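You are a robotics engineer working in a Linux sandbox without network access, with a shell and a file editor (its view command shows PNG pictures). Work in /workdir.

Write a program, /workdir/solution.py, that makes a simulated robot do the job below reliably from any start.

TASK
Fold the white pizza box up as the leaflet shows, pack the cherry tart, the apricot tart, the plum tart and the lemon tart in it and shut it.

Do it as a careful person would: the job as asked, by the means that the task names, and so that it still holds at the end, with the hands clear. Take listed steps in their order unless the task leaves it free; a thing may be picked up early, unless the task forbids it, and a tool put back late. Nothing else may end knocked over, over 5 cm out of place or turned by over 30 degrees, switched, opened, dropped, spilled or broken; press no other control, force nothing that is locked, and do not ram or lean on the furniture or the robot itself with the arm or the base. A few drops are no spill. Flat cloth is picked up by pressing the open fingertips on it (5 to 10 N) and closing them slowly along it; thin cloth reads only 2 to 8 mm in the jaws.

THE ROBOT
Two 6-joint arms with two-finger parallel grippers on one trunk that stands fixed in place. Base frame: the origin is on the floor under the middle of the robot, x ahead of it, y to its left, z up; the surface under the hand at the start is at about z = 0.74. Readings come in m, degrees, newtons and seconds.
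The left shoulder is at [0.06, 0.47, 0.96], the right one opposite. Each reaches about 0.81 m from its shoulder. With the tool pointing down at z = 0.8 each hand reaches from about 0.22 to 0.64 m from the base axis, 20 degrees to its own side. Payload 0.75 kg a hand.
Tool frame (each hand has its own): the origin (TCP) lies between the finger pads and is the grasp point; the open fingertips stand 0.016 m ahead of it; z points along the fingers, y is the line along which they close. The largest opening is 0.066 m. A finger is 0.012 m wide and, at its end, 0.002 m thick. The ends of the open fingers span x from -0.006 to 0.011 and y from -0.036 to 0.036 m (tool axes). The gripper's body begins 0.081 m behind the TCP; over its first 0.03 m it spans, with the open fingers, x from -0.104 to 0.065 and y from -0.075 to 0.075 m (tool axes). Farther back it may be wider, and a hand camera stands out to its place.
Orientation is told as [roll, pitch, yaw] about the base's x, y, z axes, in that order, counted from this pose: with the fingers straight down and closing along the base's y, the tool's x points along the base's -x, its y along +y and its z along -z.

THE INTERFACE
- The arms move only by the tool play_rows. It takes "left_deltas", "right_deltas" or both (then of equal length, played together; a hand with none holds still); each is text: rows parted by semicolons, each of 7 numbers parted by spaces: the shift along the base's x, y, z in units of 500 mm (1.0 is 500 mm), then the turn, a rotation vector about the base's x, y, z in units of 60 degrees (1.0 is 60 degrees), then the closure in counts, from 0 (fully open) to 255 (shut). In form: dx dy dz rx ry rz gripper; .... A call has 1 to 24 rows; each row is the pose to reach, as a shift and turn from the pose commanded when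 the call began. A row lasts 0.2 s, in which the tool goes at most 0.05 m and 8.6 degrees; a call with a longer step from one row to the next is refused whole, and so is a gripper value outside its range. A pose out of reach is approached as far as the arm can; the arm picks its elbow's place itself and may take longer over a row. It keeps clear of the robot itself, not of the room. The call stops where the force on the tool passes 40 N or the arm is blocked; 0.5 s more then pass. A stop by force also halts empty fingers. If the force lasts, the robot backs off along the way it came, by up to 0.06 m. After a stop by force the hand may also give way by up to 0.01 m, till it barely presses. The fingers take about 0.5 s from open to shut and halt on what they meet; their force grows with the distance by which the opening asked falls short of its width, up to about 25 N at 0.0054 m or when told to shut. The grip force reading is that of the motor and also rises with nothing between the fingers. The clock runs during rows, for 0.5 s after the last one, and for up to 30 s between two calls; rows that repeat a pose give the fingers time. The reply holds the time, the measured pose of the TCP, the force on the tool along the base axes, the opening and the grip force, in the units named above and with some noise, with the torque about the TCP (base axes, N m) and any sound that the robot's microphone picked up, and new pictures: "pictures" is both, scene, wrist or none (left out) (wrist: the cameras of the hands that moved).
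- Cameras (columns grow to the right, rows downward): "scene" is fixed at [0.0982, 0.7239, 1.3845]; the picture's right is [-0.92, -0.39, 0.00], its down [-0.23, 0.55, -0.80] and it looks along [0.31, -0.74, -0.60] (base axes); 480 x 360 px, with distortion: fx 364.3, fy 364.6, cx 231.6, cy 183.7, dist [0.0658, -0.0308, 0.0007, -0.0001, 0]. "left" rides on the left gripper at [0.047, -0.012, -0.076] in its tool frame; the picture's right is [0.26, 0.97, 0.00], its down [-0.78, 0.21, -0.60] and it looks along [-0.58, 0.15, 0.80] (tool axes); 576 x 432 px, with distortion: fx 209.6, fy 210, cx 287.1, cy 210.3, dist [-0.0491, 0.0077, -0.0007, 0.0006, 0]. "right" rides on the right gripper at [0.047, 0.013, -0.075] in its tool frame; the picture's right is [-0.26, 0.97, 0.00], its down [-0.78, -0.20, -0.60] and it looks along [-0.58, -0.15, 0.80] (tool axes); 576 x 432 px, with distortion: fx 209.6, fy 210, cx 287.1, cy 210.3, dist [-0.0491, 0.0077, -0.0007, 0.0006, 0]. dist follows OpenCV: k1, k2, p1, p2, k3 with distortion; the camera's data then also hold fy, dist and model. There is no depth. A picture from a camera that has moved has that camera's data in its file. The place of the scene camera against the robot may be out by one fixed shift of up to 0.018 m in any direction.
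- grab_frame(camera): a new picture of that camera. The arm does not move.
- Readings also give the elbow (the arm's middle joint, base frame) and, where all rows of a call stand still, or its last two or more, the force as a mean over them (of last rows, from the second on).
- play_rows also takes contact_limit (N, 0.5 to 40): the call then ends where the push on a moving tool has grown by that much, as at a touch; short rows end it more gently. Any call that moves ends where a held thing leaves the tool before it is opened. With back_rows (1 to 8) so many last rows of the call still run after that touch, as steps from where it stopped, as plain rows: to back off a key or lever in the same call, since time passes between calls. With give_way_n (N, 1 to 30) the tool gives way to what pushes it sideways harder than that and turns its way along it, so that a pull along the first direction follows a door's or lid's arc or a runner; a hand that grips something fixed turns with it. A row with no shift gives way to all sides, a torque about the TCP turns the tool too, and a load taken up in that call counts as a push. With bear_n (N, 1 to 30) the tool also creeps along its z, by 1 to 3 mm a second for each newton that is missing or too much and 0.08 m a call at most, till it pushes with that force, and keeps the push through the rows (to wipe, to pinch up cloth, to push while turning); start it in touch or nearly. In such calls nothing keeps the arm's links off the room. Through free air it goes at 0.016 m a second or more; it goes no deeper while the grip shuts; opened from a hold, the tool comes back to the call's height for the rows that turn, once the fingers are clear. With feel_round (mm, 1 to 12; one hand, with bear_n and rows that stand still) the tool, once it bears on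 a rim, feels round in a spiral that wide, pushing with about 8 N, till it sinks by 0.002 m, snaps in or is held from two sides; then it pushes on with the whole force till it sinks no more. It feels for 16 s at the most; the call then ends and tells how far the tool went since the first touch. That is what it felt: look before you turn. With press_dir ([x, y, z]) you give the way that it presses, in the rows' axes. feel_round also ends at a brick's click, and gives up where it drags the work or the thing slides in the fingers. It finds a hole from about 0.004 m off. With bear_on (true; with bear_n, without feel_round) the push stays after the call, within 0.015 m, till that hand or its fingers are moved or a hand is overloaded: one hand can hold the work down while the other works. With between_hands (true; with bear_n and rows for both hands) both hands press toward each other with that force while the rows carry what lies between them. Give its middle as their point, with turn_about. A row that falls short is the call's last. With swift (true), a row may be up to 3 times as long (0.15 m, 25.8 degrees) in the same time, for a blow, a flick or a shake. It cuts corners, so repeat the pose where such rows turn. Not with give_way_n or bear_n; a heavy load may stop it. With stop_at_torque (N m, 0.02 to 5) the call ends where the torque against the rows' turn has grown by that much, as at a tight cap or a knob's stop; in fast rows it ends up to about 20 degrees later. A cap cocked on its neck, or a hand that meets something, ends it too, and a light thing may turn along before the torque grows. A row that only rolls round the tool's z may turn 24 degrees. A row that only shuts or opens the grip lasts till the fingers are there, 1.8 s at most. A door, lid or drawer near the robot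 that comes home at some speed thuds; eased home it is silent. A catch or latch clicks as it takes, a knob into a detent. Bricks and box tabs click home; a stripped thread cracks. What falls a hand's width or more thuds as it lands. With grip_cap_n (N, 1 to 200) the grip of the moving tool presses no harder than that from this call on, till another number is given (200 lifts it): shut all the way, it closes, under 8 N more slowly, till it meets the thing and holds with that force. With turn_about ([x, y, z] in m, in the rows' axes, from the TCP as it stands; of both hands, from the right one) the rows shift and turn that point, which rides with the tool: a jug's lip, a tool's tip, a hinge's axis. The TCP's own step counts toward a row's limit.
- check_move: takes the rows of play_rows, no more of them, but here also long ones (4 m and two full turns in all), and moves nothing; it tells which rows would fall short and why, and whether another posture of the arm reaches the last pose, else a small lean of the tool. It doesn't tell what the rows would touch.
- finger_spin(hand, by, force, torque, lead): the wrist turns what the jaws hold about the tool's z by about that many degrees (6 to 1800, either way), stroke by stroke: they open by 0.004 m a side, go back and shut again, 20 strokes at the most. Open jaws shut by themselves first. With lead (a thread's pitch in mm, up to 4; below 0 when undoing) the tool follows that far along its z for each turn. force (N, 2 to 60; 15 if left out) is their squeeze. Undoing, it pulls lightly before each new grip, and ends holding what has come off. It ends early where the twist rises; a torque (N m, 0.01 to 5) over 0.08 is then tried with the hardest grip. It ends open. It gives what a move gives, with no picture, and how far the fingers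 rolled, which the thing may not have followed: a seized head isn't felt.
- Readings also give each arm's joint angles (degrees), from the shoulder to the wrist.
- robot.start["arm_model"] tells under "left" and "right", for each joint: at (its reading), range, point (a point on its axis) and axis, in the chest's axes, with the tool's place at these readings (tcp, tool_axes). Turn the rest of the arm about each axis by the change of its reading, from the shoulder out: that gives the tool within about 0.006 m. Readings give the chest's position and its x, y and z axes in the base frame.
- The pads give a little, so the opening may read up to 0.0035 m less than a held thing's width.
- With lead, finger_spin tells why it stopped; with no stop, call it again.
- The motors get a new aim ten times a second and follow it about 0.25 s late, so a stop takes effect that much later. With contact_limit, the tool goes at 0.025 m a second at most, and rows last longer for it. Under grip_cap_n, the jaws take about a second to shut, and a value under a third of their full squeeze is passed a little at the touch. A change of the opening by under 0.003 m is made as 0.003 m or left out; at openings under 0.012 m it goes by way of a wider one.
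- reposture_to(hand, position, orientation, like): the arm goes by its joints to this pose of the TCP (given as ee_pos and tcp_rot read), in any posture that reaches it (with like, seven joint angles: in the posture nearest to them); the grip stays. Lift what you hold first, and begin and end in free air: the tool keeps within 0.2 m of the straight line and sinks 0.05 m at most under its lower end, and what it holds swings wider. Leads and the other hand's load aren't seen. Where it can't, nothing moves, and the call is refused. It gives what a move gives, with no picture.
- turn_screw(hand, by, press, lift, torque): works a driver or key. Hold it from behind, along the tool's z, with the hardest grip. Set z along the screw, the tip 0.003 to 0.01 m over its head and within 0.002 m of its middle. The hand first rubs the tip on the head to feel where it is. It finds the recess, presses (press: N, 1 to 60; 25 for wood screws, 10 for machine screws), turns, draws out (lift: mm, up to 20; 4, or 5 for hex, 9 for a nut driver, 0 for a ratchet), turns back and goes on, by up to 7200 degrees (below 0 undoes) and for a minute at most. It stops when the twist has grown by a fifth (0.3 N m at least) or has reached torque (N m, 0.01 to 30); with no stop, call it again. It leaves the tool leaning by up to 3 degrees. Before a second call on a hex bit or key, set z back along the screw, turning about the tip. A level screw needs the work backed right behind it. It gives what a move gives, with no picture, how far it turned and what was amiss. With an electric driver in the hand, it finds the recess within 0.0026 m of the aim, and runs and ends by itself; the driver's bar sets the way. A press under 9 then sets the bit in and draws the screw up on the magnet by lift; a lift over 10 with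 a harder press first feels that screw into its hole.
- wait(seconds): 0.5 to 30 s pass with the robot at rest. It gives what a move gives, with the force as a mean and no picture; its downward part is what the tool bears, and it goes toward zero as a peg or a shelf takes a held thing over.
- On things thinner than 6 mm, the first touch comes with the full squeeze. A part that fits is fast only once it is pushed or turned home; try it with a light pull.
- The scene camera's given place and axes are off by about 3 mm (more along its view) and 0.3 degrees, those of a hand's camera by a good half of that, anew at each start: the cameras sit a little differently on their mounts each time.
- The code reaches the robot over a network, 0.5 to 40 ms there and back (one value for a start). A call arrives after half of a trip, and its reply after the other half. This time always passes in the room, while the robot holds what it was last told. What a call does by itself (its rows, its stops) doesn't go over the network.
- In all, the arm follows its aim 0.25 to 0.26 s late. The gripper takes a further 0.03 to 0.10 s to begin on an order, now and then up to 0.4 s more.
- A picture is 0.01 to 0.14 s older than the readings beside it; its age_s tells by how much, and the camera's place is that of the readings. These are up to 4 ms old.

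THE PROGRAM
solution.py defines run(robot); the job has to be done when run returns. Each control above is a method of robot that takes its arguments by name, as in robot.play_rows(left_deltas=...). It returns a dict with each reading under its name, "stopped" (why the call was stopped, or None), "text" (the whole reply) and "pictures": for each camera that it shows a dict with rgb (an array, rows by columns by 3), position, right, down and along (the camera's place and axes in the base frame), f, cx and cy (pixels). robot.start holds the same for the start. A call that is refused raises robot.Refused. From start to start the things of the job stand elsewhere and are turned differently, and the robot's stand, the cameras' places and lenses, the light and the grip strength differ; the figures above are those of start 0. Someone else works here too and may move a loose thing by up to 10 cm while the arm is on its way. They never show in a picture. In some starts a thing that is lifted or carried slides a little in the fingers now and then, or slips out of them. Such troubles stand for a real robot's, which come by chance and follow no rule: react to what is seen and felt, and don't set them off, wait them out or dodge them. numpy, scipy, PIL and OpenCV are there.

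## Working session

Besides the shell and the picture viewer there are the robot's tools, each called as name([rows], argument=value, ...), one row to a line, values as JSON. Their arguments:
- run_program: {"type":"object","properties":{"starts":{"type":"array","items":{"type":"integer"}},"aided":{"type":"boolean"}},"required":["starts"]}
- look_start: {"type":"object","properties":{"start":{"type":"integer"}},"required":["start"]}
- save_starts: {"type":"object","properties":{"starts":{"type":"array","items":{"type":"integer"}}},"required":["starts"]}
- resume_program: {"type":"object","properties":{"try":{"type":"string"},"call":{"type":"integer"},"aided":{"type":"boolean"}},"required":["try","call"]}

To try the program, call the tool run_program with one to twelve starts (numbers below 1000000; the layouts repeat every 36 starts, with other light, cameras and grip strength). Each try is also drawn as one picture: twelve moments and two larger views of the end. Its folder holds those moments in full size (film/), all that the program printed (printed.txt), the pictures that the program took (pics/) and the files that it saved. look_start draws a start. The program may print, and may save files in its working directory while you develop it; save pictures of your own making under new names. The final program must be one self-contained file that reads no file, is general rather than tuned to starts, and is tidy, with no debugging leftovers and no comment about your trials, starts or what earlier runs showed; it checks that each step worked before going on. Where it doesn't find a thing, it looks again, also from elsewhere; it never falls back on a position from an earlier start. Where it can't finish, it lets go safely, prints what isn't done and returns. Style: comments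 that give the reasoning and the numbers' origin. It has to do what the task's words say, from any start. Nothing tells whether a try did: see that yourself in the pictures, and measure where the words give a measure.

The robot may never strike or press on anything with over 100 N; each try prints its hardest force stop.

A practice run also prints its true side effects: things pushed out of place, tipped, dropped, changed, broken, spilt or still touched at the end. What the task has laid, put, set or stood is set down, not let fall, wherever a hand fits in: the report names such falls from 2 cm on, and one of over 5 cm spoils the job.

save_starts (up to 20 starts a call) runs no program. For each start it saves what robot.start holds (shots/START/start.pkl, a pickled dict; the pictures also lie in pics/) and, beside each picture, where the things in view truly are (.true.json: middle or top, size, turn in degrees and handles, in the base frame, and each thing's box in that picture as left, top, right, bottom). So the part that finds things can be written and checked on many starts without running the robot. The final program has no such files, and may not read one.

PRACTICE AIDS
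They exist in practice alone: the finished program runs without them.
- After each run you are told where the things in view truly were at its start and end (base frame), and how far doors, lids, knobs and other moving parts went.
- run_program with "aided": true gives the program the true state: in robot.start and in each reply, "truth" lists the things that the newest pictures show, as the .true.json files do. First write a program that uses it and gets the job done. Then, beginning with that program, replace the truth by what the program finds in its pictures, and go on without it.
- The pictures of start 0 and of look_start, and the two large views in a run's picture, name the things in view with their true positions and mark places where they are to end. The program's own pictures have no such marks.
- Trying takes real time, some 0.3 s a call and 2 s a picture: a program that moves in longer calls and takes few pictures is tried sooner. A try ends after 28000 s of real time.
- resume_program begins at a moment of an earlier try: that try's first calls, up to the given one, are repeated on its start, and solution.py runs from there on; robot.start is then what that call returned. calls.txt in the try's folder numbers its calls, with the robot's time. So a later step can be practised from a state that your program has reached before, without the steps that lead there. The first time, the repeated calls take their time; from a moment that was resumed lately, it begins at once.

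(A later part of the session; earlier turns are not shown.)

```bash
cd /workdir && cat src/p6_job.py
```

```text
# ---------------------------------------------------------------------------------------------
# The job.

# Where the box lies (x, y, yaw, with the lid to the left) until its sides stand, until its front
# wall is locked, and from then on: there the arms reach all round the part in hand with their
# elbows well bent, and keep clear of the robot's own shelf. Last in each line: how far at least
# the box's middle has to be from the table's edge.
STATIONS = np.array([(0.412, -0.115, -6 * DEG, 0.125), (0.403, -0.04, -6 * DEG, 0.105), (0.408, -0.035, 0, 0.112)])
# What the blank and the hands low down take up there, as (half width, least y, most y) in mm
WORK_SPACE = ((150, -205, 372), (45, -380, 392))
# Places of the tarts in the box, far one first; the fingers go into the gaps between them
LID_END_PLACES, FRONT_END_PLACES = ((35, 36), (-33, 36)), ((33, -30), (-33, -30))
GRASP_HEIGHT = 9        # mm: low on the cup, clear of the table
TART_GRIP = 3           # N: a tart weighs about 0.4 N and would keep a dent from 7 N on


class Job(Rig):
    def __init__(self, robot):
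        super().__init__(robot)
        self.sides_raised = False
        self.packed = {}                # name -> its place in the box

    @property
    def lid_hand(self):
        return self.hands["left" if self.world.sense > 0 else "right"]

    @property
    def front_hand(self):
        return self.hands["right" if self.world.sense > 0 else "left"]

    # ---- finding things

    def look_down(self, hand, point, z, lean=None):
        pose = hand.reaching(point, z, hand.best_lean((point, z)) if lean is None else lean, FULL_WIDTH)
        hand.fly(pose)
        hand.arrive(pose)

    def find_blank(self):
        """Find the flat blank anywhere in reach, and learn from it how the arms truly stand."""
        world = self.world
        views = [world.view(name, picture) for name, picture in self.robot.start["pictures"].items()]
        for lookout in ((0.42, 0.2), (0.34, 0.3), (0.5, 0.28), None):
            world.x[PLACE][:2], world.x[YAW] = (0.42, 0), 0
            x, y, yaw = world.search(views, range(-88, 90, 4), 0.35, 0.02)
            # the blank's two ends look much alike from afar; its middle lies 83 mm from the floor's
            if self.locate(views, [(x, y, yaw), (x - 0.165 * np.sin(yaw), y + 0.165 * np.cos(yaw), yaw + np.pi)], 20):
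                break
            if lookout is None:
                raise Failed("the blank is not in sight")
            for hand in self.hands.values():
                self.look_down(hand, np.multiply(lookout, (1, hand.side)), 220)
            views = self.views("scene", *HANDS)

    def calibrate(self):
        """Look at the blank from high and from low, there with the fingertips before the card."""
        spots, scenes = self.drag_spots(), self.views("scene")
        for hand, spot in spots.items():
            self.look_down(hand, self.world.at(*spot), 190)
        scenes += self.observe("scene", *HANDS)[:1]
        for z in (70, 45):
            self.move({hand: [hand.reaching(self.world.at(*spot), z, hand.best_lean((self.world.at(*spot), z)), FULL_WIDTH)]
                       for hand, spot in spots.items()})
            for view in self.observe(*[hand.name for hand in spots]):
                view.arm.learn()
                if self.world.sight_fingertips(view):
                    del spots[self.hands[view.arm.name]]
            if not spots:
                break
        for view in scenes:
            self.world.aim(view)
        self.edge = max(map(table_edge, scenes))

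    def find_box_again(self):
        """Look for the box, folded as it is, up to 0.15 m from where it was."""
        world = self.world
        for away in (210, 130):
            z = max(200, world.top() + 70)
            self.look_down(self.front_hand, world.at(-20, -away), z)
            self.lid_hand.rise(z)
            self.look_down(self.lid_hand, world.at(-20, away + 130), z)
            views = self.views("scene", *HANDS)
            if self.locate(views, [(*world.x[PLACE][:2], world.x[YAW]), world.search(views, range(-32, 33, 4), 0.15, 0.005)], 8):
                return
        raise Failed("the box is not in sight")

    def find_tart(self, name):
        """Where a tart is; if that isn't known, each hand searches its own side of the table."""
        z = max(240, self.world.top() + 50)
        # (x, y, lean): together these views cover the table from the robot's shelf to the end of its reach
        lookouts = [(hand, np.array([x, y * hand.side]), lean) for hand in self.hands.values() for x, y, lean in (
            (0.43, 0.42, 4), (0.36, 0.42, -15), (0.43, 0.26, 4), (0.36, 0.3, -20), (0.56, 0.42, 4), (0.56, 0.26, 4), (0.3, 0.26, 4))]
        # the red and the purple tart are tried on the left first only to save time
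        lookouts.sort(key=lambda lookout: (lookout[0].side > 0) != (name in ("cherry", "plum")))
        for hand, point, lean in [(self.front_hand, self.world.at(0, -50), 4)] * self.world.locked + lookouts:
            if name in self.tarts:
                break
            hand.rise(z)
            self.look_down(hand, point, z, lean)
            self.note_tarts(self.views(hand.name, "scene"))
        if name not in self.tarts:
            raise Failed(f"the {name} tart is not in sight")
        return self.tarts[name][0]

    # ---- handling tarts

    def hand_for(self, point):
        return self.hands["left" if point[1] > self.world.at(0, 40)[1] else "right"]

    def grasp_pose(self, hand, point, lean):
        """Beside the robot's own shelf (x under 0.19) the jaws close along it and lean away from it."""
        pose = hand.reaching(point, GRASP_HEIGHT, lean, FULL_WIDTH)
        if point[0] < 0.28:
            pose = pose._replace(axes=frame([sin(lean), 0, -cos(lean)], np.array([0, 1.0, 0])))
        return pose.shifted(pose.axes[:, 2] * [1, 1, 0] * 8 * MM)

    def pick(self, hand, name, lean):
        """Look at a tart closely, follow it if it has been moved a little, and grip it gently."""
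        point = self.find_tart(name)
        hand.rise(self.world.top() + 50)
        hand.fly(self.grasp_pose(hand, point, lean).backed(130))
        for back in (100, 50, 50):
            hand.arrive(self.grasp_pose(hand, point, lean).backed(back), stride=20)
            views = self.views(hand.name)
            self.tarts.pop(name, None)
            self.note_tarts(views)
            point, shift = self.find_tart(name), np.linalg.norm(self.find_tart(name) - point)
            if shift > 35 * MM or hand.height > 130:
                raise Failed(f"the {name} tart has been moved")
            if back == 50 and shift < 6 * MM:
                break
        pose = self.grasp_pose(hand, point, lean)
        hand.move(pose.backed(30), pose, stride=10)
        hand.move(*[pose.opened(0)] * 6, cap=TART_GRIP)
        hand.tart = name
        del self.tarts[name]
        hand.move(pose.opened(0).raised(30), stride=15)
        self.check_held(hand, name)

    def check_held(self, hand, name):
        if not 38 < hand.width < 60:
            raise Failed(f"the {name} tart is not in the fingers")

    def put(self, hand, name, pose, opening):
        """Lower a tart until it just bears on what is under it, and let go."""
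        hand.arrive(pose.opened(0).raised(25), stride=15)
        self.check_held(hand, name)
        hand.move(pose.opened(0).pressing(2), stride=6)
        hand.tart = None
        hand.move(*[pose.opened(opening)] * 3, pose.opened(opening).raised(60), stride=10)

    def stations(self):
        """Where the box should lie, now and later: (x, y, yaw)."""
        world = self.world
        x, y, yaw, clear = STATIONS[2 if world.locked else int(self.sides_raised):].T
        return np.column_stack([np.maximum(x, self.edge + clear), y * world.sense,
                                yaw * world.sense + np.round(world.x[YAW] / np.pi) * np.pi])

    def off_station(self):
        return self.stations()[0] - np.r_[self.world.x[PLACE][:2], self.world.x[YAW]]

    def room(self, points):
        """Gap (mm) between tarts at these points and the space that the box and the hands need,
        at the box's stations and on its way there."""
        on_the_way = [(self.stations()[0] - t * self.off_station(), WORK_SPACE[:1]) for t in np.linspace(1, 0, 7)]
        gaps = []
        for (*middle, yaw), spaces in on_the_way + [(station, WORK_SPACE) for station in self.stations()[-2:]]:
            x, y = ((np.atleast_2d(points) - middle) @ turn(UP * yaw)[:2, :2] / MM).T
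            gaps += [np.hypot(np.maximum(np.abs(x) - half, 0), np.maximum(np.maximum(least - y, y - most), 0))
                     for half, least, most in spaces]
        return np.min(gaps, 0) - TART_RADIUS / MM

    def handy(self, hand, point):
        """Whether a tart there can be taken with the small lean that packing needs."""
        return point[0] > 0.28 and hand.ease(hand.reaching(point, GRASP_HEIGHT, 15)) > -3

    def note_packed(self, name, point):
        """Count a tart as packed if it stands within the walls, whether set down or slipped there."""
        place = self.world.local(np.r_[point, TABLE])[:2]
        if self.world.locked and np.abs(place).max() < 66:
            self.packed[name] = place

    def free_place(self, hand):
        """The first free place in the box, shifted as far as the tarts in it make needful."""
        def gaps(points):
            return np.linalg.norm(points[:, None] - [*self.packed.values(), (1000, 0)], axis=2).min(1)

        places = np.array(LID_END_PLACES + FRONT_END_PLACES if hand is self.lid_hand else FRONT_END_PLACES + LID_END_PLACES)
        place = places[np.minimum(gaps(places), 55).argmax()]
        grid = np.mgrid[-50:51, -46:53].reshape(2, -1).T
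        return grid[np.argmin(np.linalg.norm(grid - place, axis=1) + 10 * np.maximum(63 - gaps(grid), 0))]

    def clear_space(self):
        """Set aside every tart that is in the way or awkward to reach."""
        for name in [name for name in FILLINGS if name not in self.packed]:
            self.note_packed(name, self.find_tart(name))
        for name in [name for name in FILLINGS if name not in self.packed]:
            point = self.find_tart(name)
            hand = self.hand_for(point)
            if self.room(point)[0] > 2 and self.handy(hand, point):
                continue
            # well within the table and short of the leaflet, which stands behind the blank
            spots = np.mgrid[0.35:0.6:0.01, 0.3:0.52:0.01].reshape(2, -1).T * [1, hand.side]
            others = np.array([middle for other, (middle, _) in self.tarts.items() if other != name] + [(0, 0)])
            tight = np.minimum(self.room(spots) - 20, np.linalg.norm(spots[:, None] - others, axis=2).min(1) / MM - 88)
            cost = np.linalg.norm(spots - point, axis=1) / MM - 20 * np.minimum(tight, 0)
            spot = next(spot for spot in spots[np.argsort(cost)] if self.handy(hand, spot))
            lean = -12 if point[0] < 0.28 else hand.best_lean((point, GRASP_HEIGHT), (spot, GRASP_HEIGHT))
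            self.pick(hand, name, lean)
            pose = self.grasp_pose(hand, spot, lean)
            hand.move(pose.opened(0).raised(30), stride=20)
            self.put(hand, name, pose, FULL_WIDTH)
            self.tarts[name] = spot, 5 * MM

    # ---- placing the box

    def drag_spots(self):
        """A flat spot for each hand's fingertips, clear of the robot's shelf and the table's edge."""
        world = self.world

        def spot(y, walls, ys):
            # 35 mm short of a wall that stands, or else short of the blank's outline
            xs = np.arange(0, 51 if max(map(world.angle, walls)) > 5 else 76, 5)
            return min(((x, other) for x in xs for other in ys), key=lambda spot: np.hypot(spot[0], spot[1] - y) * MM
                       + 10 * max(max(0.33, self.edge + 0.04) - world.at(*spot)[0], 0))

        flat = max(map(world.angle, ("front", "front ear+"))) < 3
        return {self.lid_hand: spot(215, ["wing+"], range(165, 266, 10)),
                self.front_hand: spot(-115, ["side+"], (-125, -115, -75, -45)) if flat else spot(-30, ["side+"], (-45, -30))}

    def centre(self, slack=5):
        """Slide the box to its station under two fingertips, whose friction beats the table's."""
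        world = self.world
        for _ in range(5):
            change = self.off_station()
            if (np.abs(change) < (slack * MM, (slack + 6) * MM, (slack / 4 + 2) * DEG)).all():
                return
            self.clear_space()
            starts = {}
            for hand, spot in self.drag_spots().items():
                end = self.stations()[0][:2] + turn(UP * change[2])[:2, :2] @ (world.at(*spot) - world.at(0, 0))[:2]
                starts[hand] = spot, hand.best_lean((world.at(*spot), 3), (end, 3))
                hand.fly(hand.reaching(world.at(*spot), 110, starts[hand][1]))
            self.move({hand: [hand.reaching(world.at(*spot), 60, lean)] for hand, (spot, lean) in starts.items()})
            self.observe(*HANDS)
            poses = {hand: hand.reaching(world.at(*spot), CARD / MM, lean) for hand, (spot, lean) in starts.items()}
            self.move({hand: [pose.raised(12)] for hand, pose in poses.items()}, 20)
            self.move({hand: [pose.pressing(8)] for hand, pose in poses.items()}, 5)
            middle, change, paths = world.at(0, 0), self.off_station(), {}
            # The fingertips turn with the box, as they would otherwise hold it from turning.
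            ts = np.linspace(0, 1, 3 + int((np.linalg.norm(change[:2]) + 0.2 * abs(change[2])) / (7 * MM)))
            for hand in poses:
                pose = hand.here()
                tips = [middle + t * np.r_[change[:2], 0] + turn(UP * change[2] * t) @ (pose.tip - middle) for t in ts]
                paths[hand] = [Pose(b, pose.axes @ turn(-UP * change[2] * t), 0, 3.6 * unit(b - a) - 8 * UP)
                               for a, b, t in zip(tips, tips[1:], ts[1:])]
            self.move(paths, 10)
            self.move({hand: [hand.here(), hand.here().raised(100)] for hand in poses}, 20)
            world.place(*self.stations()[0], 12, 3)
            self.observe("scene", *HANDS)
        raise Failed("the box does not slide to its station")

    # ---- folding

    def raise_side(self, s):
        """A side is taken near its front end, which the arm reaches more easily."""
        Crease(self.front_hand, named("side", s), -78 if s > 0 else -70).set_to(74)
        self.sides_raised = s < 0

    def fold_ears(self, end, farthest=135, rest=60):
        holder, hand = (self.lid_hand, self.front_hand)[::1 if end == "front" else -1]
        e = -1 if end == "front" else 1
        hand.fly(hand.pose(0, e * 150, 120, -28 * e))
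        holder.hold(0, *((30, -30, 20) if end == "front" else (-22, 25, 14)))
        hand.arrive(hand.pose(-30, e * 120, 90, -28 * e))
        self.observe(*HANDS)
        for s in SIDES:
            swing_ear(hand, end, s, 45, farthest, rest)
        hand.rise(100)

    def fold_front(self):
        world, hem = self.world, Hem(self.front_hand)
        self.lid_hand.hold(0, 30, -30, 20)
        if world.angle("top") < 40:
            if world.angle("front") + world.angle("top") + world.angle("inner") < 11:
                Crease(hem.hand, "inner").set_to(10)
            hem.hand.fly(hem.outer(-110, 110, 0, 30))
            hem.crease_top()
            self.observe(*HANDS)
            if world.doubt("top") > VAGUE or world.angle("top") < 40:
                raise Failed("the top of the front wall is not creased")
        if world.angle("front") < 80:
            hem.hand.fly(hem.outer(-100, 115, -10, 30))
            hem.roll_over()
        else:
            hem.hand.fly(hem.outer(3, 110, 0))
            hem.hand.move(hem.outer(3, 60, 0, 0, 30), hem.outer(3, 9, 0, 0, 30), *[hem.outer(3, 9, 0)] * 4, stride=10, cap=FULL_GRIP)
        hem.lock()
        hem.press_home()
        if self.clicks < 1:
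            raise Failed("the tabs have not clicked into their slots")
        world.lock()
        self.lid_hand.unhold()

    def crease_wing(self, s):
        """A wing slides in past the side only if it stands at 87 degrees or more."""
        Crease(self.lid_hand, named("wing", s), 260).set_to(86.5)

    def crease_flap(self):
        """Only half creased, the flap springs against the inner wall, and that keeps the lid shut."""
        Crease(self.lid_hand, "flap").set_to(42)

    def behind_lid(self, angle):
        """The shut fingers on the outside of the lid, which turns with the back wall at this angle.
        Under 12 degrees the gripper's body would come down to the height of a tart."""
        angle = max(angle, 12)
        return self.lid_hand.pose(0, 96.6 + 205 * cos(angle) + 3 * sin(angle), 1.4 + 205 * sin(angle),
                                  -np.interp(angle, (60, 90), (55, 35)))

    def on_lid(self, gape, r, hand=None, lean=-35):
        """The shut fingers r out on the lid, which gapes by this angle from the upright back wall."""
        return (hand or self.lid_hand).pose(0, 97.5 - r * cos(gape) + 3 * sin(gape), 49.4 + r * sin(gape) + 2.6 * cos(gape), lean)

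    def lid_slope(self):
        return self.world.angle("back") + 0.8 * self.world.angle("lid")

    def get_behind_lid(self):
        hand, pose = self.lid_hand, self.behind_lid(self.lid_slope() - 10)
        hand.rise(self.world.top() + 50)
        hand.fly(pose.backed(110).raised(max(self.world.top() - 70, 60)))
        hand.arrive(pose.backed(110), pose.shifted(self.world.towards(0, 45 * MM)))
        hand.move(pose, stride=15, cap=FULL_GRIP)

    def raise_lid(self):
        """Lift the lid by a wing until a finger fits behind it, then push the back wall upright."""
        world, hand = self.world, self.lid_hand
        self.front_hand.hold(0, -22, 25, 14)

        def on_wing(angle, opening=0):
            return hand.pose(-87.6, 96.6 + 172 * cos(angle) - 20 * sin(angle), 1.4 + 172 * sin(angle) + 20 * cos(angle),
                             0.3 * angle - 10, opening, crosswise=True)

        if world.angle("back") < 13:
            hand.fly(on_wing(0, 24).raised(90))
            hand.arrive(on_wing(self.lid_slope(), 24).raised(40))
            self.observe(hand.name)
            start = max(self.lid_slope(), 0)
            hand.move(on_wing(start, 24), *[on_wing(start)] * 4, stride=20, cap=12)
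            if not 1.2 < hand.width < 5:
                raise Failed("the wing is not between the fingers")
            world.expect("back", 18, 13)
            world.expect("lid", 4, 3)
            hand.move(*map(on_wing, np.linspace(start, 70, 15)[1:]), stride=20)
            hand.move(*map(on_wing, range(65, 19, -5)), *[on_wing(20, 24)] * 2, on_wing(20, 24).backed(80), stride=20)
            self.observe(*HANDS)
            if world.doubt("back") > VAGUE or world.angle("back") < 13:
                raise Failed("the lid does not stay lifted")
        self.get_behind_lid()
        world.expect("back", 35, 13)
        hand.move(*map(self.behind_lid, np.linspace(self.lid_slope() - 15, 90, 15)), *[self.on_lid(gape, 150) for gape in (85, 80, 75, 70)], stride=20)
        hand.move(*map(self.behind_lid, (90, 75, 60, 45, 30)), self.behind_lid(27).backed(90), stride=20)
        self.front_hand.unhold()
        self.observe("scene", self.front_hand.name)
        if world.doubt("back") > VAGUE or world.angle("back") < 25:
            raise Failed("the back wall does not stay up")
        hand.park()

    # ---- packing and shutting

    def pack(self, name):
        world = self.world
        self.clear_space()
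        if name in self.packed:
            return
        hand = self.hand_for(self.find_tart(name))
        other = self.front_hand if hand is self.lid_hand else self.lid_hand
        if abs(other.here().tip[1]) < 0.3:
            other.park()
        place = self.free_place(hand)
        lean = min(hand.best_lean((self.find_tart(name), GRASP_HEIGHT), (world.at(*place), GRASP_HEIGHT)), 20)
        self.pick(hand, name, lean)

        def goal():
            return self.grasp_pose(hand, world.at(*place), lean).raised(CARD / MM).opened(0)

        # as low as can be: the one hand has to pass over the raised lid, the other over the front wall
        if hand is self.lid_hand:
            high = world.top() + 30
            way = [hand.here().raised(high - 30), goal().raised(high).shifted(world.towards(0, 0.12))]
        else:
            way = [hand.here().raised(38)]
        hand.arrive(*way, goal().raised(65), stride=25)
        self.check_held(hand, name)
        self.observe(hand.name, "scene")
        self.put(hand, name, goal(), 60)
        seen = find_tarts(self.views(hand.name)[0], TABLE + CARD)
        if name in seen:
            self.note_packed(name, seen[name][0])
        if name not in self.packed:
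            raise Failed(f"the {name} tart is not seen in the box")
        hand.move(*[pose.opened(60) for pose in way[::-1]])

    def shut(self):
        """One hand lowers the lid while the other bends the flap in, past the inner wall."""
        world, hand, front = self.world, self.lid_hand, self.front_hand
        front.fly(front.pose(0, -190, 120, 24))
        front.move(front.pose(0, -190, 120, 24), cap=FULL_GRIP)
        self.observe("scene", front.name)
        self.get_behind_lid()
        hand.move(*map(self.behind_lid, np.linspace(self.lid_slope(), 90, 11)), stride=20)
        for name, angle, spread in (("back", 90, 2), ("lid", 59, 5)):
            world.expect(name, angle, spread)
        hand.arrive(*[self.on_lid(gape, np.interp(gape, (45, 65), (110, 150))) for gape in range(85, 29, -5)], stride=12)
        self.observe("scene", front.name)
        front.arrive(front.pose(0, -150, 118, 24), front.pose(0, -125, 92, 24), stride=20)
        hand.move(self.on_lid(22, 60).pressing(2), stride=8)
        # Leaning by 24 degrees, the flank of the fingers is upright and bears on the flap's edge.
        # Each line: place of that flank, its push, the lid's gape and the press on the lid.
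        for y, z, push, gape, press in ((-116, 91, 0, 22, 3), (-108, 88, 1, 22, 3), (-96, 70, 3, 22, 3), (-86, 66, 4, 22, 3),
                                        (-79, 63, 4, 22, 4), (-79, 57, 4, 15, 5), (-84, 55, 4, 9, 6), (-88, 56, 2, 3, 7)):
            aims = {front: front.pose(0, y - 2, z, 24)._replace(push=world.towards(0, push)), hand: self.on_lid(gape, 60).pressing(press)}
            self.move({h: [aim.shifted(h.bias)] for h, aim in aims.items()}, 5)
            for h, aim in aims.items():
                h.bias = h.bias + 0.6 * (aim.tip - h.here().tip)
        for name, angle in (("back", 87.5), ("lid", 93), ("flap", 86)):
            world.expect(name, angle, 4)
        front.move(front.pose(0, -104, 62, 24), front.pose(0, -104, 100, 24), stride=10)
        hand.move(hand.here(), hand.pose(0, 60, 90, -35), hand.pose(0, 160, 130, -35), stride=15)
        front.arrive(self.on_lid(12, 168, front, 24), stride=15)
        front.move(self.on_lid(2, 168, front, 24), self.on_lid(-1.5, 168, front, 24).pressing(3), stride=4)
        front.arrive(self.on_lid(3, 168, front, 24), front.pose(-30, -170, 120, 24), stride=15)
        world.expect("lid", 80, 15)
        self.observe("scene", *HANDS)
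        if world.doubt("lid") > VAGUE or world.angle("back") + world.angle("lid") < 177:
            raise Failed("the lid does not stay shut")

    # ---- the whole

    def steps(self):
        """(what is to be done, how, the hand that must be out of the way)"""
        yield "finding the blank", self.find_blank
        yield "learning how the arms stand", self.calibrate
        yield "placing the blank", self.centre
        for s in (1, -1):
            yield "raising the sides", self.with_room(self.lid_hand, self.raise_side, s, slack=5)
        yield "folding the back ears in", self.with_room(None, self.fold_ears, "back")
        yield "folding the front ears in", self.with_room(None, self.fold_ears, "front")
        yield "folding and locking the front wall", self.fold_front
        for s in (1, -1):
            yield "folding the lid's wings", self.with_room(self.front_hand, self.crease_wing, s, slack=11 if s > 0 else 18)
        yield "folding the lid's flap", self.with_room(self.front_hand, self.crease_flap, slack=18)
        # the back wall would jam under ears that rest much short of square
        yield "setting the back ears square", self.with_room(None, self.fold_ears, "back", 154, 86)
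        yield "raising the back wall and the lid", self.raise_lid
        for name in FILLINGS:
            yield f"packing the {name} tart", lambda name=name: self.pack(name)
        yield "shutting the lid", self.shut

    def with_room(self, idle, step, *arguments, slack=12):
        """The step, begun with the box at its station, the tarts clear and the idle hand parked."""
        def prepared():
            for hand in self.hands.values():
                hand.unhold()
            self.clear_space()
            self.centre(slack)
            if idle and abs(idle.here().tip[1]) < 0.38:
                idle.park()
            step(*arguments)
        return prepared

    def let_go(self):
        for hand in sorted(self.hands.values(), key=lambda hand: hand.pin):
            for _ in range(3):
                try:
                    hand.withdraw()
                    break
                except Failed as trouble:
                    print(f"While letting go: {trouble}.")

    def attempt(self, what, step, tries=6):
        for k in range(tries):
            try:
                if k and step != self.find_blank:
                    self.find_box_again()
                step()
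                return True
            except Failed as trouble:
                print(f"While {what}: {trouble}.")
                self.let_go()
        return False

    def finish(self):
        self.let_go()
        for hand in self.hands.values():
            hand.park()


def run(robot):
    job = Job(robot)
    steps = job.steps()
    for what, step in steps:
        if not job.attempt(what, step):
            print("Not done:", ", ".join(dict.fromkeys([what] + [what for what, _ in steps])) + ".")
            break
    else:
        print("The box is folded, packed and shut.")
    try:
        job.finish()
    except Failed as trouble:
        print(f"While clearing the hands: {trouble}.")
```

```bash
cd /workdir && cat src/z_dbg.py; cat w/drags.py; cat o.sh; cat w/ed.py
```

```text
# ======== development only ========
import sys, pickle, time, traceback, os, glob, json, copy
np.set_printoptions(precision=1, suppress=True, linewidth=220)
CFG = json.load(open('/workdir/cfg.json'))
TRUE = {'front': 'front wall', 'top': 'wall top', 'inner': 'inner wall', 'back': 'back wall', 'lid': 'lid', 'flap': 'lid flap'}
def true_name(n, sense):
    if n in TRUE: return 'white pizza box ' + TRUE[n]
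    lr = 'right' if (n[-1] == '+') == (sense > 0) else 'left'
    return 'white pizza box %s %s' % (lr, n[:-1].replace('wing', 'lid wing'))
def short(n): return n.replace('front ear', 'fe').replace('back ear', 'be')
class Proxy:
    def __init__(s, robot):
        s._r = robot; s.start = robot.start; s.Refused = robot.Refused; s.log = []; s.truth = {}; s.job = None; s.base = 0; s.pics = 0
        s.time = robot.start.get('time', 0); s.last = robot.start; s.seen(robot.start)
    def seen(s, rep):
        s.fresh = set()
        for t in rep.get('truth') or []:
            s.truth[t['name']] = t; s.fresh.add(t['name'])
    def n(s): return s.base + len(s.log)
    def __getattr__(s, name):
        def call(**kw):
            where = [f.name for f in traceback.extract_stack()[:-1] if f.name not in ('move', 'play', 'call', 'arrive', 'guide', 'views', '<listcomp>', 'prepared', 'attempt', 'run', '<lambda>', 'dbg_observe')][-2:]
            try: rep = getattr(s._r, name)(**kw)
            except Exception as e:
                s.log.append({'name': name, 'args': kw, 'rep': {}, 'refused': str(e), 'tag': where[-1]}); print('REFUSED', name, str(e)[:300]); raise
            s.log.append({'name': name, 'args': kw, 'rep': rep, 'tag': '/'.join(where)})
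            W = s.job.world
            s.log[-1]['state'] = dict(x=W.x.copy(), P=W.P.astype(np.float32) if rep.get('pictures') else None, level={h: s.job.hands[h].level for h in HANDS}, goal={h: a.goal.copy() for h, a in W.arms.items()})
            if rep.get('pictures'): s.seen(rep); s.pics += 1
            if 'left_ee_pos' in rep: s.last = rep
            if rep.get('stopped'): print(s.n(), 'STOPPED', where, rep['stopped'][:110])
            for line in rep.get('text', '').split('\n'):
                if 'heard' in line.lower() or 'reach' in line: print(s.n(), 'TEXT', where, line[:200])
            if name == 'play_rows' and where[-1] in CFG.get('peek', []):
                cam = 'right' if 'right_deltas' in kw else 'left'
                pic = s._r.grab_frame(camera=cam); s.log.append({'name': 'grab_frame', 'args': {}, 'rep': pic, 'tag': 'peek', 'state': s.log[-1]['state']}); s.seen(pic)
                print(s.n() - 1, 'peek', where[-1], 'w%.1f f%.1f' % (rep[cam + '_width'] / MM, rep[cam + '_finger_force']), ' '.join('%s=%.0f' % (short(n), a) for n, a in true_angles(s).items() if true_name(n, W.sense) in s.fresh and a > 3))
            return rep
        return call
def true_angles(P):
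    return {n: P.truth[true_name(n, P.job.world.sense)]['now'] for n in NAMES[1:] if true_name(n, P.job.world.sense) in P.truth}
def state_text(P, before):
    W = P.job.world; b = P.truth.get('white pizza box'); A = true_angles(P); txt = 'box %.0f %.0f %.1f' % (*W.x[PLACE][:2] / MM, W.x[YAW] / DEG)
    if b: txt += ' err %.1f %.1f %.1f' % (*(W.x[PLACE][:2] - b['centre'][:2]) / MM, (W.x[YAW] / DEG - b['yaw'] + 180) % 360 - 180)
    for k, n in enumerate(NAMES[1:], 1):
        if before[k] > 3.5 or n in A and abs(A[n] - W.angle(n)) > 4:
            txt += ' %s=%.1f~%.0f' % (short(n), W.angle(n), W.doubt(n)) + ('(%s%.1f)' % ('' if true_name(n, W.sense) in P.fresh else '?', A[n]) if n in A else '')
    return txt
_fit = World.fit
def dbg_fit(self, views):
    before = np.sqrt(np.diag(self.P)[FOLDS]) / DEG; q = _fit(self, views); P = PROXY
    print(P.n(), ' ', P.log[-1]['tag'] if P.log else '', ''.join(v.arm.name[0] if v.arm else 's' for v in views), 'q%.2f' % q, state_text(P, before), 'play %.2f' % max(np.abs(a.errors[PLAY]).max() / DEG for a in self.arms.values()))
    return q
World.fit = dbg_fit
_sight = World.sight_fingertips
def dbg_sight(self, view):
    e = view.arm.errors[EYE_SHIFT].copy(); ok = _sight(self, view); print('   tips', view.arm.name, ok, e / MM, '->', view.arm.errors[EYE_SHIFT] / MM); return ok
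World.sight_fingertips = dbg_sight
def run(robot):
    global PROXY
    sys.stdout = open('out.txt', 'w', buffering=1); t0 = time.time()
    P = PROXY = Proxy(robot); checks = {}; first = 0
    if 'arm_model' not in robot.start or robot.start.get('time', 0) > 0:
        run_dir, first = CFG['resume']
        c = pickle.load(open(sorted(glob.glob('/workdir/runs/%s*' % run_dir))[0] + '/checks.pkl', 'rb'))[first]
        P.start = c['start']; job = Job(P); P.base = c['call']; P.truth = {**c['truth'], **P.truth}
        job.world.x[:], job.world.P = c['x'], c['P']
        for k in ('tarts', 'clicks', 'packed'): setattr(job, k, c[k])
        for h, hand in job.hands.items():
            hand.level, hand.bias = c['hands'][h][:2]; hand.pin = c['hands'][h][2] if len(c['hands'][h]) > 2 else round(-c['arms'][h]['push'][2])
            for k, v in c['arms'][h].items(): setattr(hand.arm, k, v)
        start = c['start']; job.edge = c.get('edge', 0.0); job.sides_raised = first > 4
        if job.clicks and first > 7: job.world.lock()
    else:
        job = Job(P); start = {k: v for k, v in robot.start.items() if k != 'pictures'}
    P.job = job
    try:
        for k, (what, step) in enumerate(job.steps()):
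            if k < first: continue
            checks[k] = copy.deepcopy(dict(call=P.n(), start=start, x=job.world.x, P=job.world.P, tarts=job.tarts, clicks=job.clicks, packed=job.packed, edge=job.edge, truth=P.truth,
                hands={h: (v.level, v.bias, v.pin) for h, v in job.hands.items()}, arms={h: {f: getattr(a, f) for f in ('goal', 'sent', 'way', 'trim', 'opening', 'push', 'q', 'reading', 'width')} for h, a in job.world.arms.items()}))
            print('== STEP', k, what, 'call', P.n(), 't%.0f' % P.last.get('time', 0), 'real %.0f' % (time.time() - t0), 'level %.1f %.1f' % tuple(h.level for h in job.hands.values()), 'edge %.3f' % job.edge if k == 2 else '')
            if k >= CFG['until']: break
            if not job.attempt(what, step, CFG['tries']): print('GAVE UP'); break
        else:
            print('DONE', P.n(), 'pics', P.pics, 'real %.0f' % (time.time() - t0), {short(n): round(a) for n, a in true_angles(P).items()}); job.finish()
    except Exception: print(traceback.format_exc())
    finally:
        pickle.dump({'start': robot.start, 'log': P.log, 'base': P.base}, open('log.pkl', 'wb')); pickle.dump(checks, open('checks.pkl', 'wb'))
exec(open('/workdir/w/lib.py').read())
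# drags.py RUN... : per drag, how far the fingertips went and how far the spot under them went
for run in sys.argv[1:]:
    D=load(run); L=D['log']; txt=run+' maxgrip %.0f'%max(max(e['rep'].get('left_finger_force',0),e['rep'].get('right_finger_force',0)) for e in L)
    obs=[i for i,e in enumerate(L) if e['tag']=='centre/observe']
    for a,b in zip(obs,obs[1:]):
        if b-a>3 and 'scene' in L[b]['rep']['pictures'] and len(txt)<200:
            B=lambda i:next(t for t in L[i]['rep']['truth'] if t['name']=='white pizza box')
            try: b0=next(t for k in (a,a-1) for t in L[k]['rep']['truth'] if t['name']=='white pizza box'); b1=B(b)
            except StopIteration: continue
            txt+=' |'
            for h in HANDS:
                p0,p1=(world_at(D,D['base']+i+1).arms[h].tip_pose()[0] for i in (a+2,b-2))
                rel=turn(UP*(b1['yaw']-b0['yaw'])*DEG)@(p0-b0['centre']); went=(np.array(b1['centre'])+rel-p0)[:2]; d=(p1-p0)[:2]
                txt+=' %.0f/%.0f'%(went@unit(d)/MM,np.linalg.norm(d)/MM)
    print(txt)
#!/bin/bash
# o.sh [n newest runs] [regex of lines to hide]
cd /workdir; for d in $(ls -d runs/*|tail -${1:-1}); do echo "#### $d"; grep -Ev "${2:-zzzz}" $d/out.txt | grep -v '^ *[~^]*$' | cut -c1-230; done
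def sub(f,a,b,n=1):
    f='/workdir/src/'+[x for x in __import__('os').listdir('/workdir/src') if x.startswith(f)][0]
    s=open(f).read(); assert s.count(a)>=1,(f,a)
    assert n==0 or s.count(a)==1,('ambiguous',f,a)
    open(f,'w').write(s.replace(a,b))
def between(f,a,b,new):
    f='/workdir/src/'+[x for x in __import__('os').listdir('/workdir/src') if x.startswith(f)][0]
    s=open(f).read(); i=s.index(a); j=s.index(b,i+1) if b else len(s); open(f,'w').write(s[:i]+new+s[j:])
```

```bash
cd /workdir && cat src/p1_arm.py; cat runs/108*/out.txt | grep -v ' q0' | cut -c1-150 | head -70; python3 w/drags.py 106_start17 106_start11 106_start25 105_start1
```

```text
"""Fold a pizza box from its flat blank, pack four tarts in it and shut it."""

import re
from functools import partial
from typing import NamedTuple

import cv2
import numpy as np
from scipy.ndimage import gaussian_filter1d, map_coordinates
from scipy.spatial.transform import Rotation

MM = 0.001
DEG = np.pi / 180
UP = np.array([0.0, 0.0, 1.0])
HANDS = ("left", "right")
TABLE = 0.74                            # height of the work surface
DOWNWARD = np.diag([-1.0, 1.0, -1.0])   # tool axes at roll = pitch = yaw = 0
JOINTS = [0, 1, 3, 4, 5, 6]             # the third of the seven readings is a dummy


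def sin(degrees):
    return np.sin(degrees * DEG)


def cos(degrees):
    return np.cos(degrees * DEG)


def unit(v):
    return np.asarray(v, float) / np.linalg.norm(v)


def skew(v):
    return np.array([[0, -v[2], v[1]], [v[2], 0, -v[0]], [-v[1], v[0], 0]])


def turn(v):
    """Rotation matrix of a rotation vector."""
    angle = np.sqrt(v[0] ** 2 + v[1] ** 2 + v[2] ** 2)
    k = skew(v) / max(angle, 1e-12)
    return np.eye(3) + np.sin(angle) * k + (1 - np.cos(angle)) * k @ k


def turn_of(R):
    return Rotation.from_matrix(R).as_rotvec()


def tool_axes(reading):
    return Rotation.from_euler("xyz", reading, degrees=True).as_matrix() @ DOWNWARD


class Chain:
    """Kinematics of one arm; joint angles are in radians."""

    def __init__(self, model, chest):
        self.axis = [unit(model["axis"][j]) for j in JOINTS]
        self.point = [np.add(model["point"][j], chest) for j in JOINTS]
        self.zero = np.radians(model["at"])[JOINTS]
        self.limits = np.radians(model["range"])[JOINTS]
        self.tcp = np.add(model["tcp"], chest)
        self.tool = Rotation.from_matrix(np.transpose(model["tool_axes"])).as_matrix()

    def forward(self, q):
        """TCP, tool axes, and each joint's axis and place."""
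        R, t, axes, points = np.eye(3), np.zeros(3), [], []
        for axis, point, angle in zip(self.axis, self.point, q - self.zero):
            axes.append(R @ axis)
            points.append(R @ point + t)
            R = R @ turn(axis * angle)
            t = points[-1] - R @ point
        return R @ self.tcp + t, R @ self.tool, np.array(axes), np.array(points)

    def inverse(self, p, R, q):
        """Joint angles near q for a pose, and by how much they miss it (m)."""
        q = np.array(q, float)
        for _ in range(40):
            p1, R1, axes, points = self.forward(q)
            error = np.r_[p - p1, 0.2 * turn_of(R @ R1.T)]
            if np.abs(error).max() < 2e-6:
                break
            J = np.vstack([np.cross(axes, p1 - points).T, 0.2 * axes.T])
            step = np.linalg.solve(J.T @ J + 1e-6 * np.eye(6), J.T @ error)
            q = np.clip(q + step / max(1.0, np.abs(step).max() / 0.3), *self.limits.T)
        return q, np.linalg.norm(error)


TIP = np.array([4.5, 0.0, 16.0]) * MM   # middle of the fingertips in the tool frame
FULL_WIDTH = 66                         # mm
SOFTNESS = np.array([0.3, 0.27, 0.16, 0.7, 0.5, 1.0]) * DEG     # of the joints, per N m; measured

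# What is learnt about each arm from the pictures, with the spread expected beforehand:
# joint zero errors, shift and turn of its foot, shift and turn of its camera on the hand,
# flex of the joints under the hand's weight (per metre of lever), and what is left over at
# the joints in the present posture.
ZERO, FOOT_SHIFT, FOOT_TURN = slice(0, 6), slice(6, 9), slice(9, 12)
EYE_SHIFT, EYE_TURN, FLEX, PLAY = slice(12, 15), slice(15, 18), slice(18, 24), slice(24, 30)
JOINT_PLAY = 0.3 * DEG
ARM_SPREAD = np.r_[np.array([1, 1, 1, 2.5, 2, 3.5]) * DEG, [5 * MM] * 3, [0.5 * DEG] * 3,
                   [1.8 * MM] * 3, [0.2 * DEG] * 3, np.array([0.01, 2, 2, 8, 5, 0.01]) * DEG, [JOINT_PLAY] * 6]


def levers(p, R, axes, points):
    """Lever of the hand's weight (0.12 m behind the TCP) about each joint."""
    return np.einsum("ij,ij->i", np.cross(p - 0.12 * R[:, 2] - points, -UP), axes)


class Arm:
    """One arm: its readings, and the map between them and the true pose of the hand."""

    def __init__(self, name, start, errors):
        self.name = name
        self.chain = Chain(start["arm_model"][name], start["chest position"])
        self.errors = errors            # view into the estimator's state
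        self.read(start)
        self.goal = self.q.copy()       # joint angles last aimed at
        self.sent = self.chain.forward(self.q)[:2]      # pose last commanded
        self.way = np.zeros(6)          # direction in which each joint last turned
        self.trim = np.zeros((2, 6))    # learnt extra lead per direction and joint
        self.opening = FULL_WIDTH       # opening last asked for (mm)
        self.push = np.zeros(3)         # force last asked of the fingertips

    def read(self, reply):
        self.reading = np.array(reply[self.name + "_ee_pos"]), tool_axes(reply[self.name + "_tcp_rot"])
        near = np.radians(reply[self.name + "_joint angles"])[JOINTS]
        self.q = self.chain.inverse(*self.reading, near)[0]
        self.width = reply[self.name + "_width"]

    def true_pose(self, q):
        """Like Chain.forward, with the learnt errors applied."""
        e, foot = self.errors, self.chain.point[0]
        p, R, axes, points = self.chain.forward(q + e[ZERO] + e[PLAY] + e[FLEX] * levers(*self.chain.forward(q)))
        T = turn(e[FOOT_TURN])
        shift = foot + e[FOOT_SHIFT]
        return T @ (p - foot) + shift, T @ R, axes @ T.T, (points - foot) @ T.T + shift

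    def tip_pose(self, q=None):
        p, R = self.true_pose(self.q if q is None else q)[:2]
        return p + R @ TIP, R

    def joints_for(self, tip, R, near):
        """Readings at which the fingertips truly are at this pose, and the miss (m)."""
        e, foot = self.errors, self.chain.point[0]
        T = turn(e[FOOT_TURN]).T
        q, miss = self.chain.inverse(T @ (tip - R @ TIP - foot - e[FOOT_SHIFT]) + foot, T @ R, near + e[ZERO])
        q = q - e[ZERO] - e[PLAY]
        return q - e[FLEX] * levers(*self.chain.forward(q)), miss

    def lead(self, q, way):
        """How far the command must lie beyond q for the joints to arrive at q.

        A soft joint sags under the hand's weight and trails by its friction, which at the
        shoulder grows with the load. The figures are measured, in degrees.
        """
        lever = levers(*self.chain.forward(q))
        sag = np.array([0, 3.05, 1.1, 6, 2, 0]) * lever
        friction = np.array([0.18, 0.5 + 1.4 * abs(lever[1]), 0.45, 0.2, 0.2, 0.2])
        trim = self.trim.mean(0) + way * (self.trim[1] - self.trim[0]) / 2
        return (way * friction - sag) * DEG + trim

    def give(self, q, push):
        """How far the joints give way when the fingertips push with this force."""
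        p, R, axes, points = self.chain.forward(q)
        return SOFTNESS * (np.cross(axes, p + R @ TIP - points) @ push)

    def command(self, goal, opening, push, gliding):
        """Make this the arm's aim; return the place, axes and opening to command for it."""
        q = goal + self.give(goal, push)
        turned = np.where(np.abs(goal - self.goal) > 0.05 * DEG, goal - self.goal,
                          q - self.goal - self.give(self.goal, self.push))
        self.way = np.clip(self.way + turned / (0.1 * DEG), -1, 1)
        self.goal, self.opening, self.push = goal, opening, push
        return *self.chain.forward(q + self.lead(q, self.way * gliding))[:2], opening

    def learn(self):
        """At rest in free air: take what the joints fell short by into their lead."""
        short = np.clip(self.goal - self.q, -0.6 * DEG, 0.6 * DEG)
        self.trim += 0.7 * short * np.array([1 - self.way, 1 + self.way]) / 2
        self.goal = self.q.copy()

    def slacken(self, force):
        """After a stop the robot aims at where the arm is, with the load that it still bears."""
        self.sent = self.chain.forward(self.q + self.lead(self.q, np.zeros(6)) + self.give(self.q, -force))[:2]

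    def halt(self, force):
        self.slacken(force)
        self.goal, self.push = self.q.copy(), -force
== STEP 3 far call 105 t134 real 0 level 0.0 0.0 
TRIAL side+ 19 2.2 9 (11, 13, 16, 16)
    115 -3 11 A0.0 w46.4 f9 F[ 9  5 17] in-1.0,-0.8 box 410 -110
    117 9 13 A10.4 w45.2 f13 F[ 5 -1 19] in2.5,-0.1 box 407 -110
    119 18 16 A19.3 w44.8 f15 F[ 6 -2 23] in2.8,0.5 box 407 -110
    121 28 16 A5.4 w0.0 f21 F[-7 -5 15] in-8.0,0.3 box 415 -113
TRIAL side+ 19 2.2 12 (11, 14, 17, 16)
    134 -3 11 A6.4 w46.4 f10 F[ 6  5 17] in0.3,-1.0 box 414 -112
    136 9 14 A17.1 w45.2 f12 F[11  1 23] in4.9,-0.6 box 409 -112
    138 18 17 A26.3 w44.8 f16 F[ 0 -5 23] in6.1,-0.1 box 408 -112
    140 28 16 A37.0 w44.1 f16 F[ 3  0 29] in5.9,0.6 box 408 -112
== STEP 4 near call 149 t188 real 49 level 0.0 0.4 
TRIAL side- 22 2.2 12 (11, 14, 18, 17)
    159 -3 11 A0.1 w46.0 f10 F[-1 -1 21] in0.2,-0.6 box 408 -110
    161 9 14 A11.1 w45.6 f13 F[-12  -1  22] in1.9,-0.4 box 410 -110
    163 18 18 A19.7 w45.6 f16 F[-18  -8  20] in3.3,-0.0 box 411 -110
    165 28 17 A29.8 w44.5 f16 F[-12   0  22] in3.0,0.7 box 411 -110
== STEP 5 inner call 174 t223 real 81 level 0.0 0.8 
TRIAL inner 19 2.2 9 (11, 13, 16, 16)
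    184 -3 11 A0.6 w45.2 f10 F[ 1  1 19] in-1.5,-0.2 box 414 -110
    186 9 13 A10.8 w44.8 f12 F[ 1 -5 20] in-0.9,-0.3 box 415 -110
    188 18 16 A17.1 w43.3 f15 F[ -6 -10  16] in-1.2,0.5 box 415 -109
    190 28 16 A26.9 w42.9 f15 F[-11 -15  18] in-1.0,0.1 box 415 -109
== STEP 6 park call 199 t258 real 112 level 0.0 0.9 
== STEP 7 flap call 200 t259 real 113 level 0.0 0.9 
205   measure/observe ll q1.00 box 418 -109 -6.8 err 1.6 -3.5 0.2 play 0.09
TRIAL flap 19 2.2 12 (11, 14, 17, 16)
    210 -3 11 A0.1 w38.8 f10 F[ 7 -3 20] in-0.3,0.1 box 416 -106
    212 9 14 A11.7 w38.4 f12 F[ 6  4 17] in4.1,0.6 box 416 -110
    214 18 17 A20.6 w37.6 f15 F[ 4  4 19] in3.8,0.7 box 416 -110
    216 28 16 A30.2 w37.2 f16 F[-4 13 18] in4.0,1.2 box 416 -110
== STEP 8 wing- call 225 t288 real 137 level -0.3 0.9 
230   measure/observe ll q1.00 box 416 -118 -7.3 err 0.3 -1.8 -0.3 play 0.06
TRIAL wing- 22 2.2 12 (11, 14, 18, 17)
    235 -3 11 A0.3 w38.0 f10 F[-1  2 18] in-1.1,-0.3 box 417 -116
    237 9 14 A11.6 w36.9 f12 F[-2 -7 19] in3.0,-0.2 box 420 -118
    239 18 18 A0.1 w0.0 f13 F[ 1 -2  4] in-6.7,0.1 box 419 -115
247   measure/observe ll q1.00 box 419 -117 -6.8 err -0.2 -1.8 0.2 wing-=-0.9~1(0.1) play 0.08
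TRIAL wing- 19 2.2 9 (11, 13, 16, 16)
    252 -3 11 A0.2 w39.5 f10 F[ 4 -4 17] in0.2,-0.2 box 420 -115
    254 9 13 A12.1 w38.8 f12 F[-5  0 19] in1.5,-0.5 box 421 -116
    256 18 16 A20.7 w37.6 f15 F[-16   9  16] in1.7,-0.0 box 423 -116
    258 28 16 A30.3 w37.2 f15 F[-12   5  18] in2.6,0.2 box 424 -116
266   measure/observe ll q1.00 box 426 -121 -7.3 err -0.5 -1.6 -0.3 wing-=8.6~1(9.4) play 0.09
== STEP 9 wing+ call 267 t339 real 183 level 0.3 0.9 
While wing+: a pose is out of the left hand's reach.
GAVE UP
106_start17 maxgrip 22 | 19/22 37/53 | 1/6 10/16 | 5/10 23/60 | 1/8 6/36 | 0/6 5/29 | 1/7 11/19 | 1/5 4/10 | 3/11 15/17 | 5/15 20/45 | 2/9 4/26 | 1/9 12/18 | -7/13 33/60 | 2/17 4/28 | 2/14 4/22 | 2/13 4/17
106_start11 maxgrip 34 | 219/221 94/96 | 57/70 57/67 | 18/29 13/15 | 24/32 18/18
106_start25 maxgrip 33 | 93/111 57/66 | 20/20 13/15 | 53/73 52/72 | 10/18 10/18 | 20/26 21/24
105_start1 maxgrip 34 | 124/146 124/150 | 18/20 17/22 | 11/17 2/6 | 19/24 16/21 | 61/79 60/69 | 18/32 14/17 | 13/20 13/14
```

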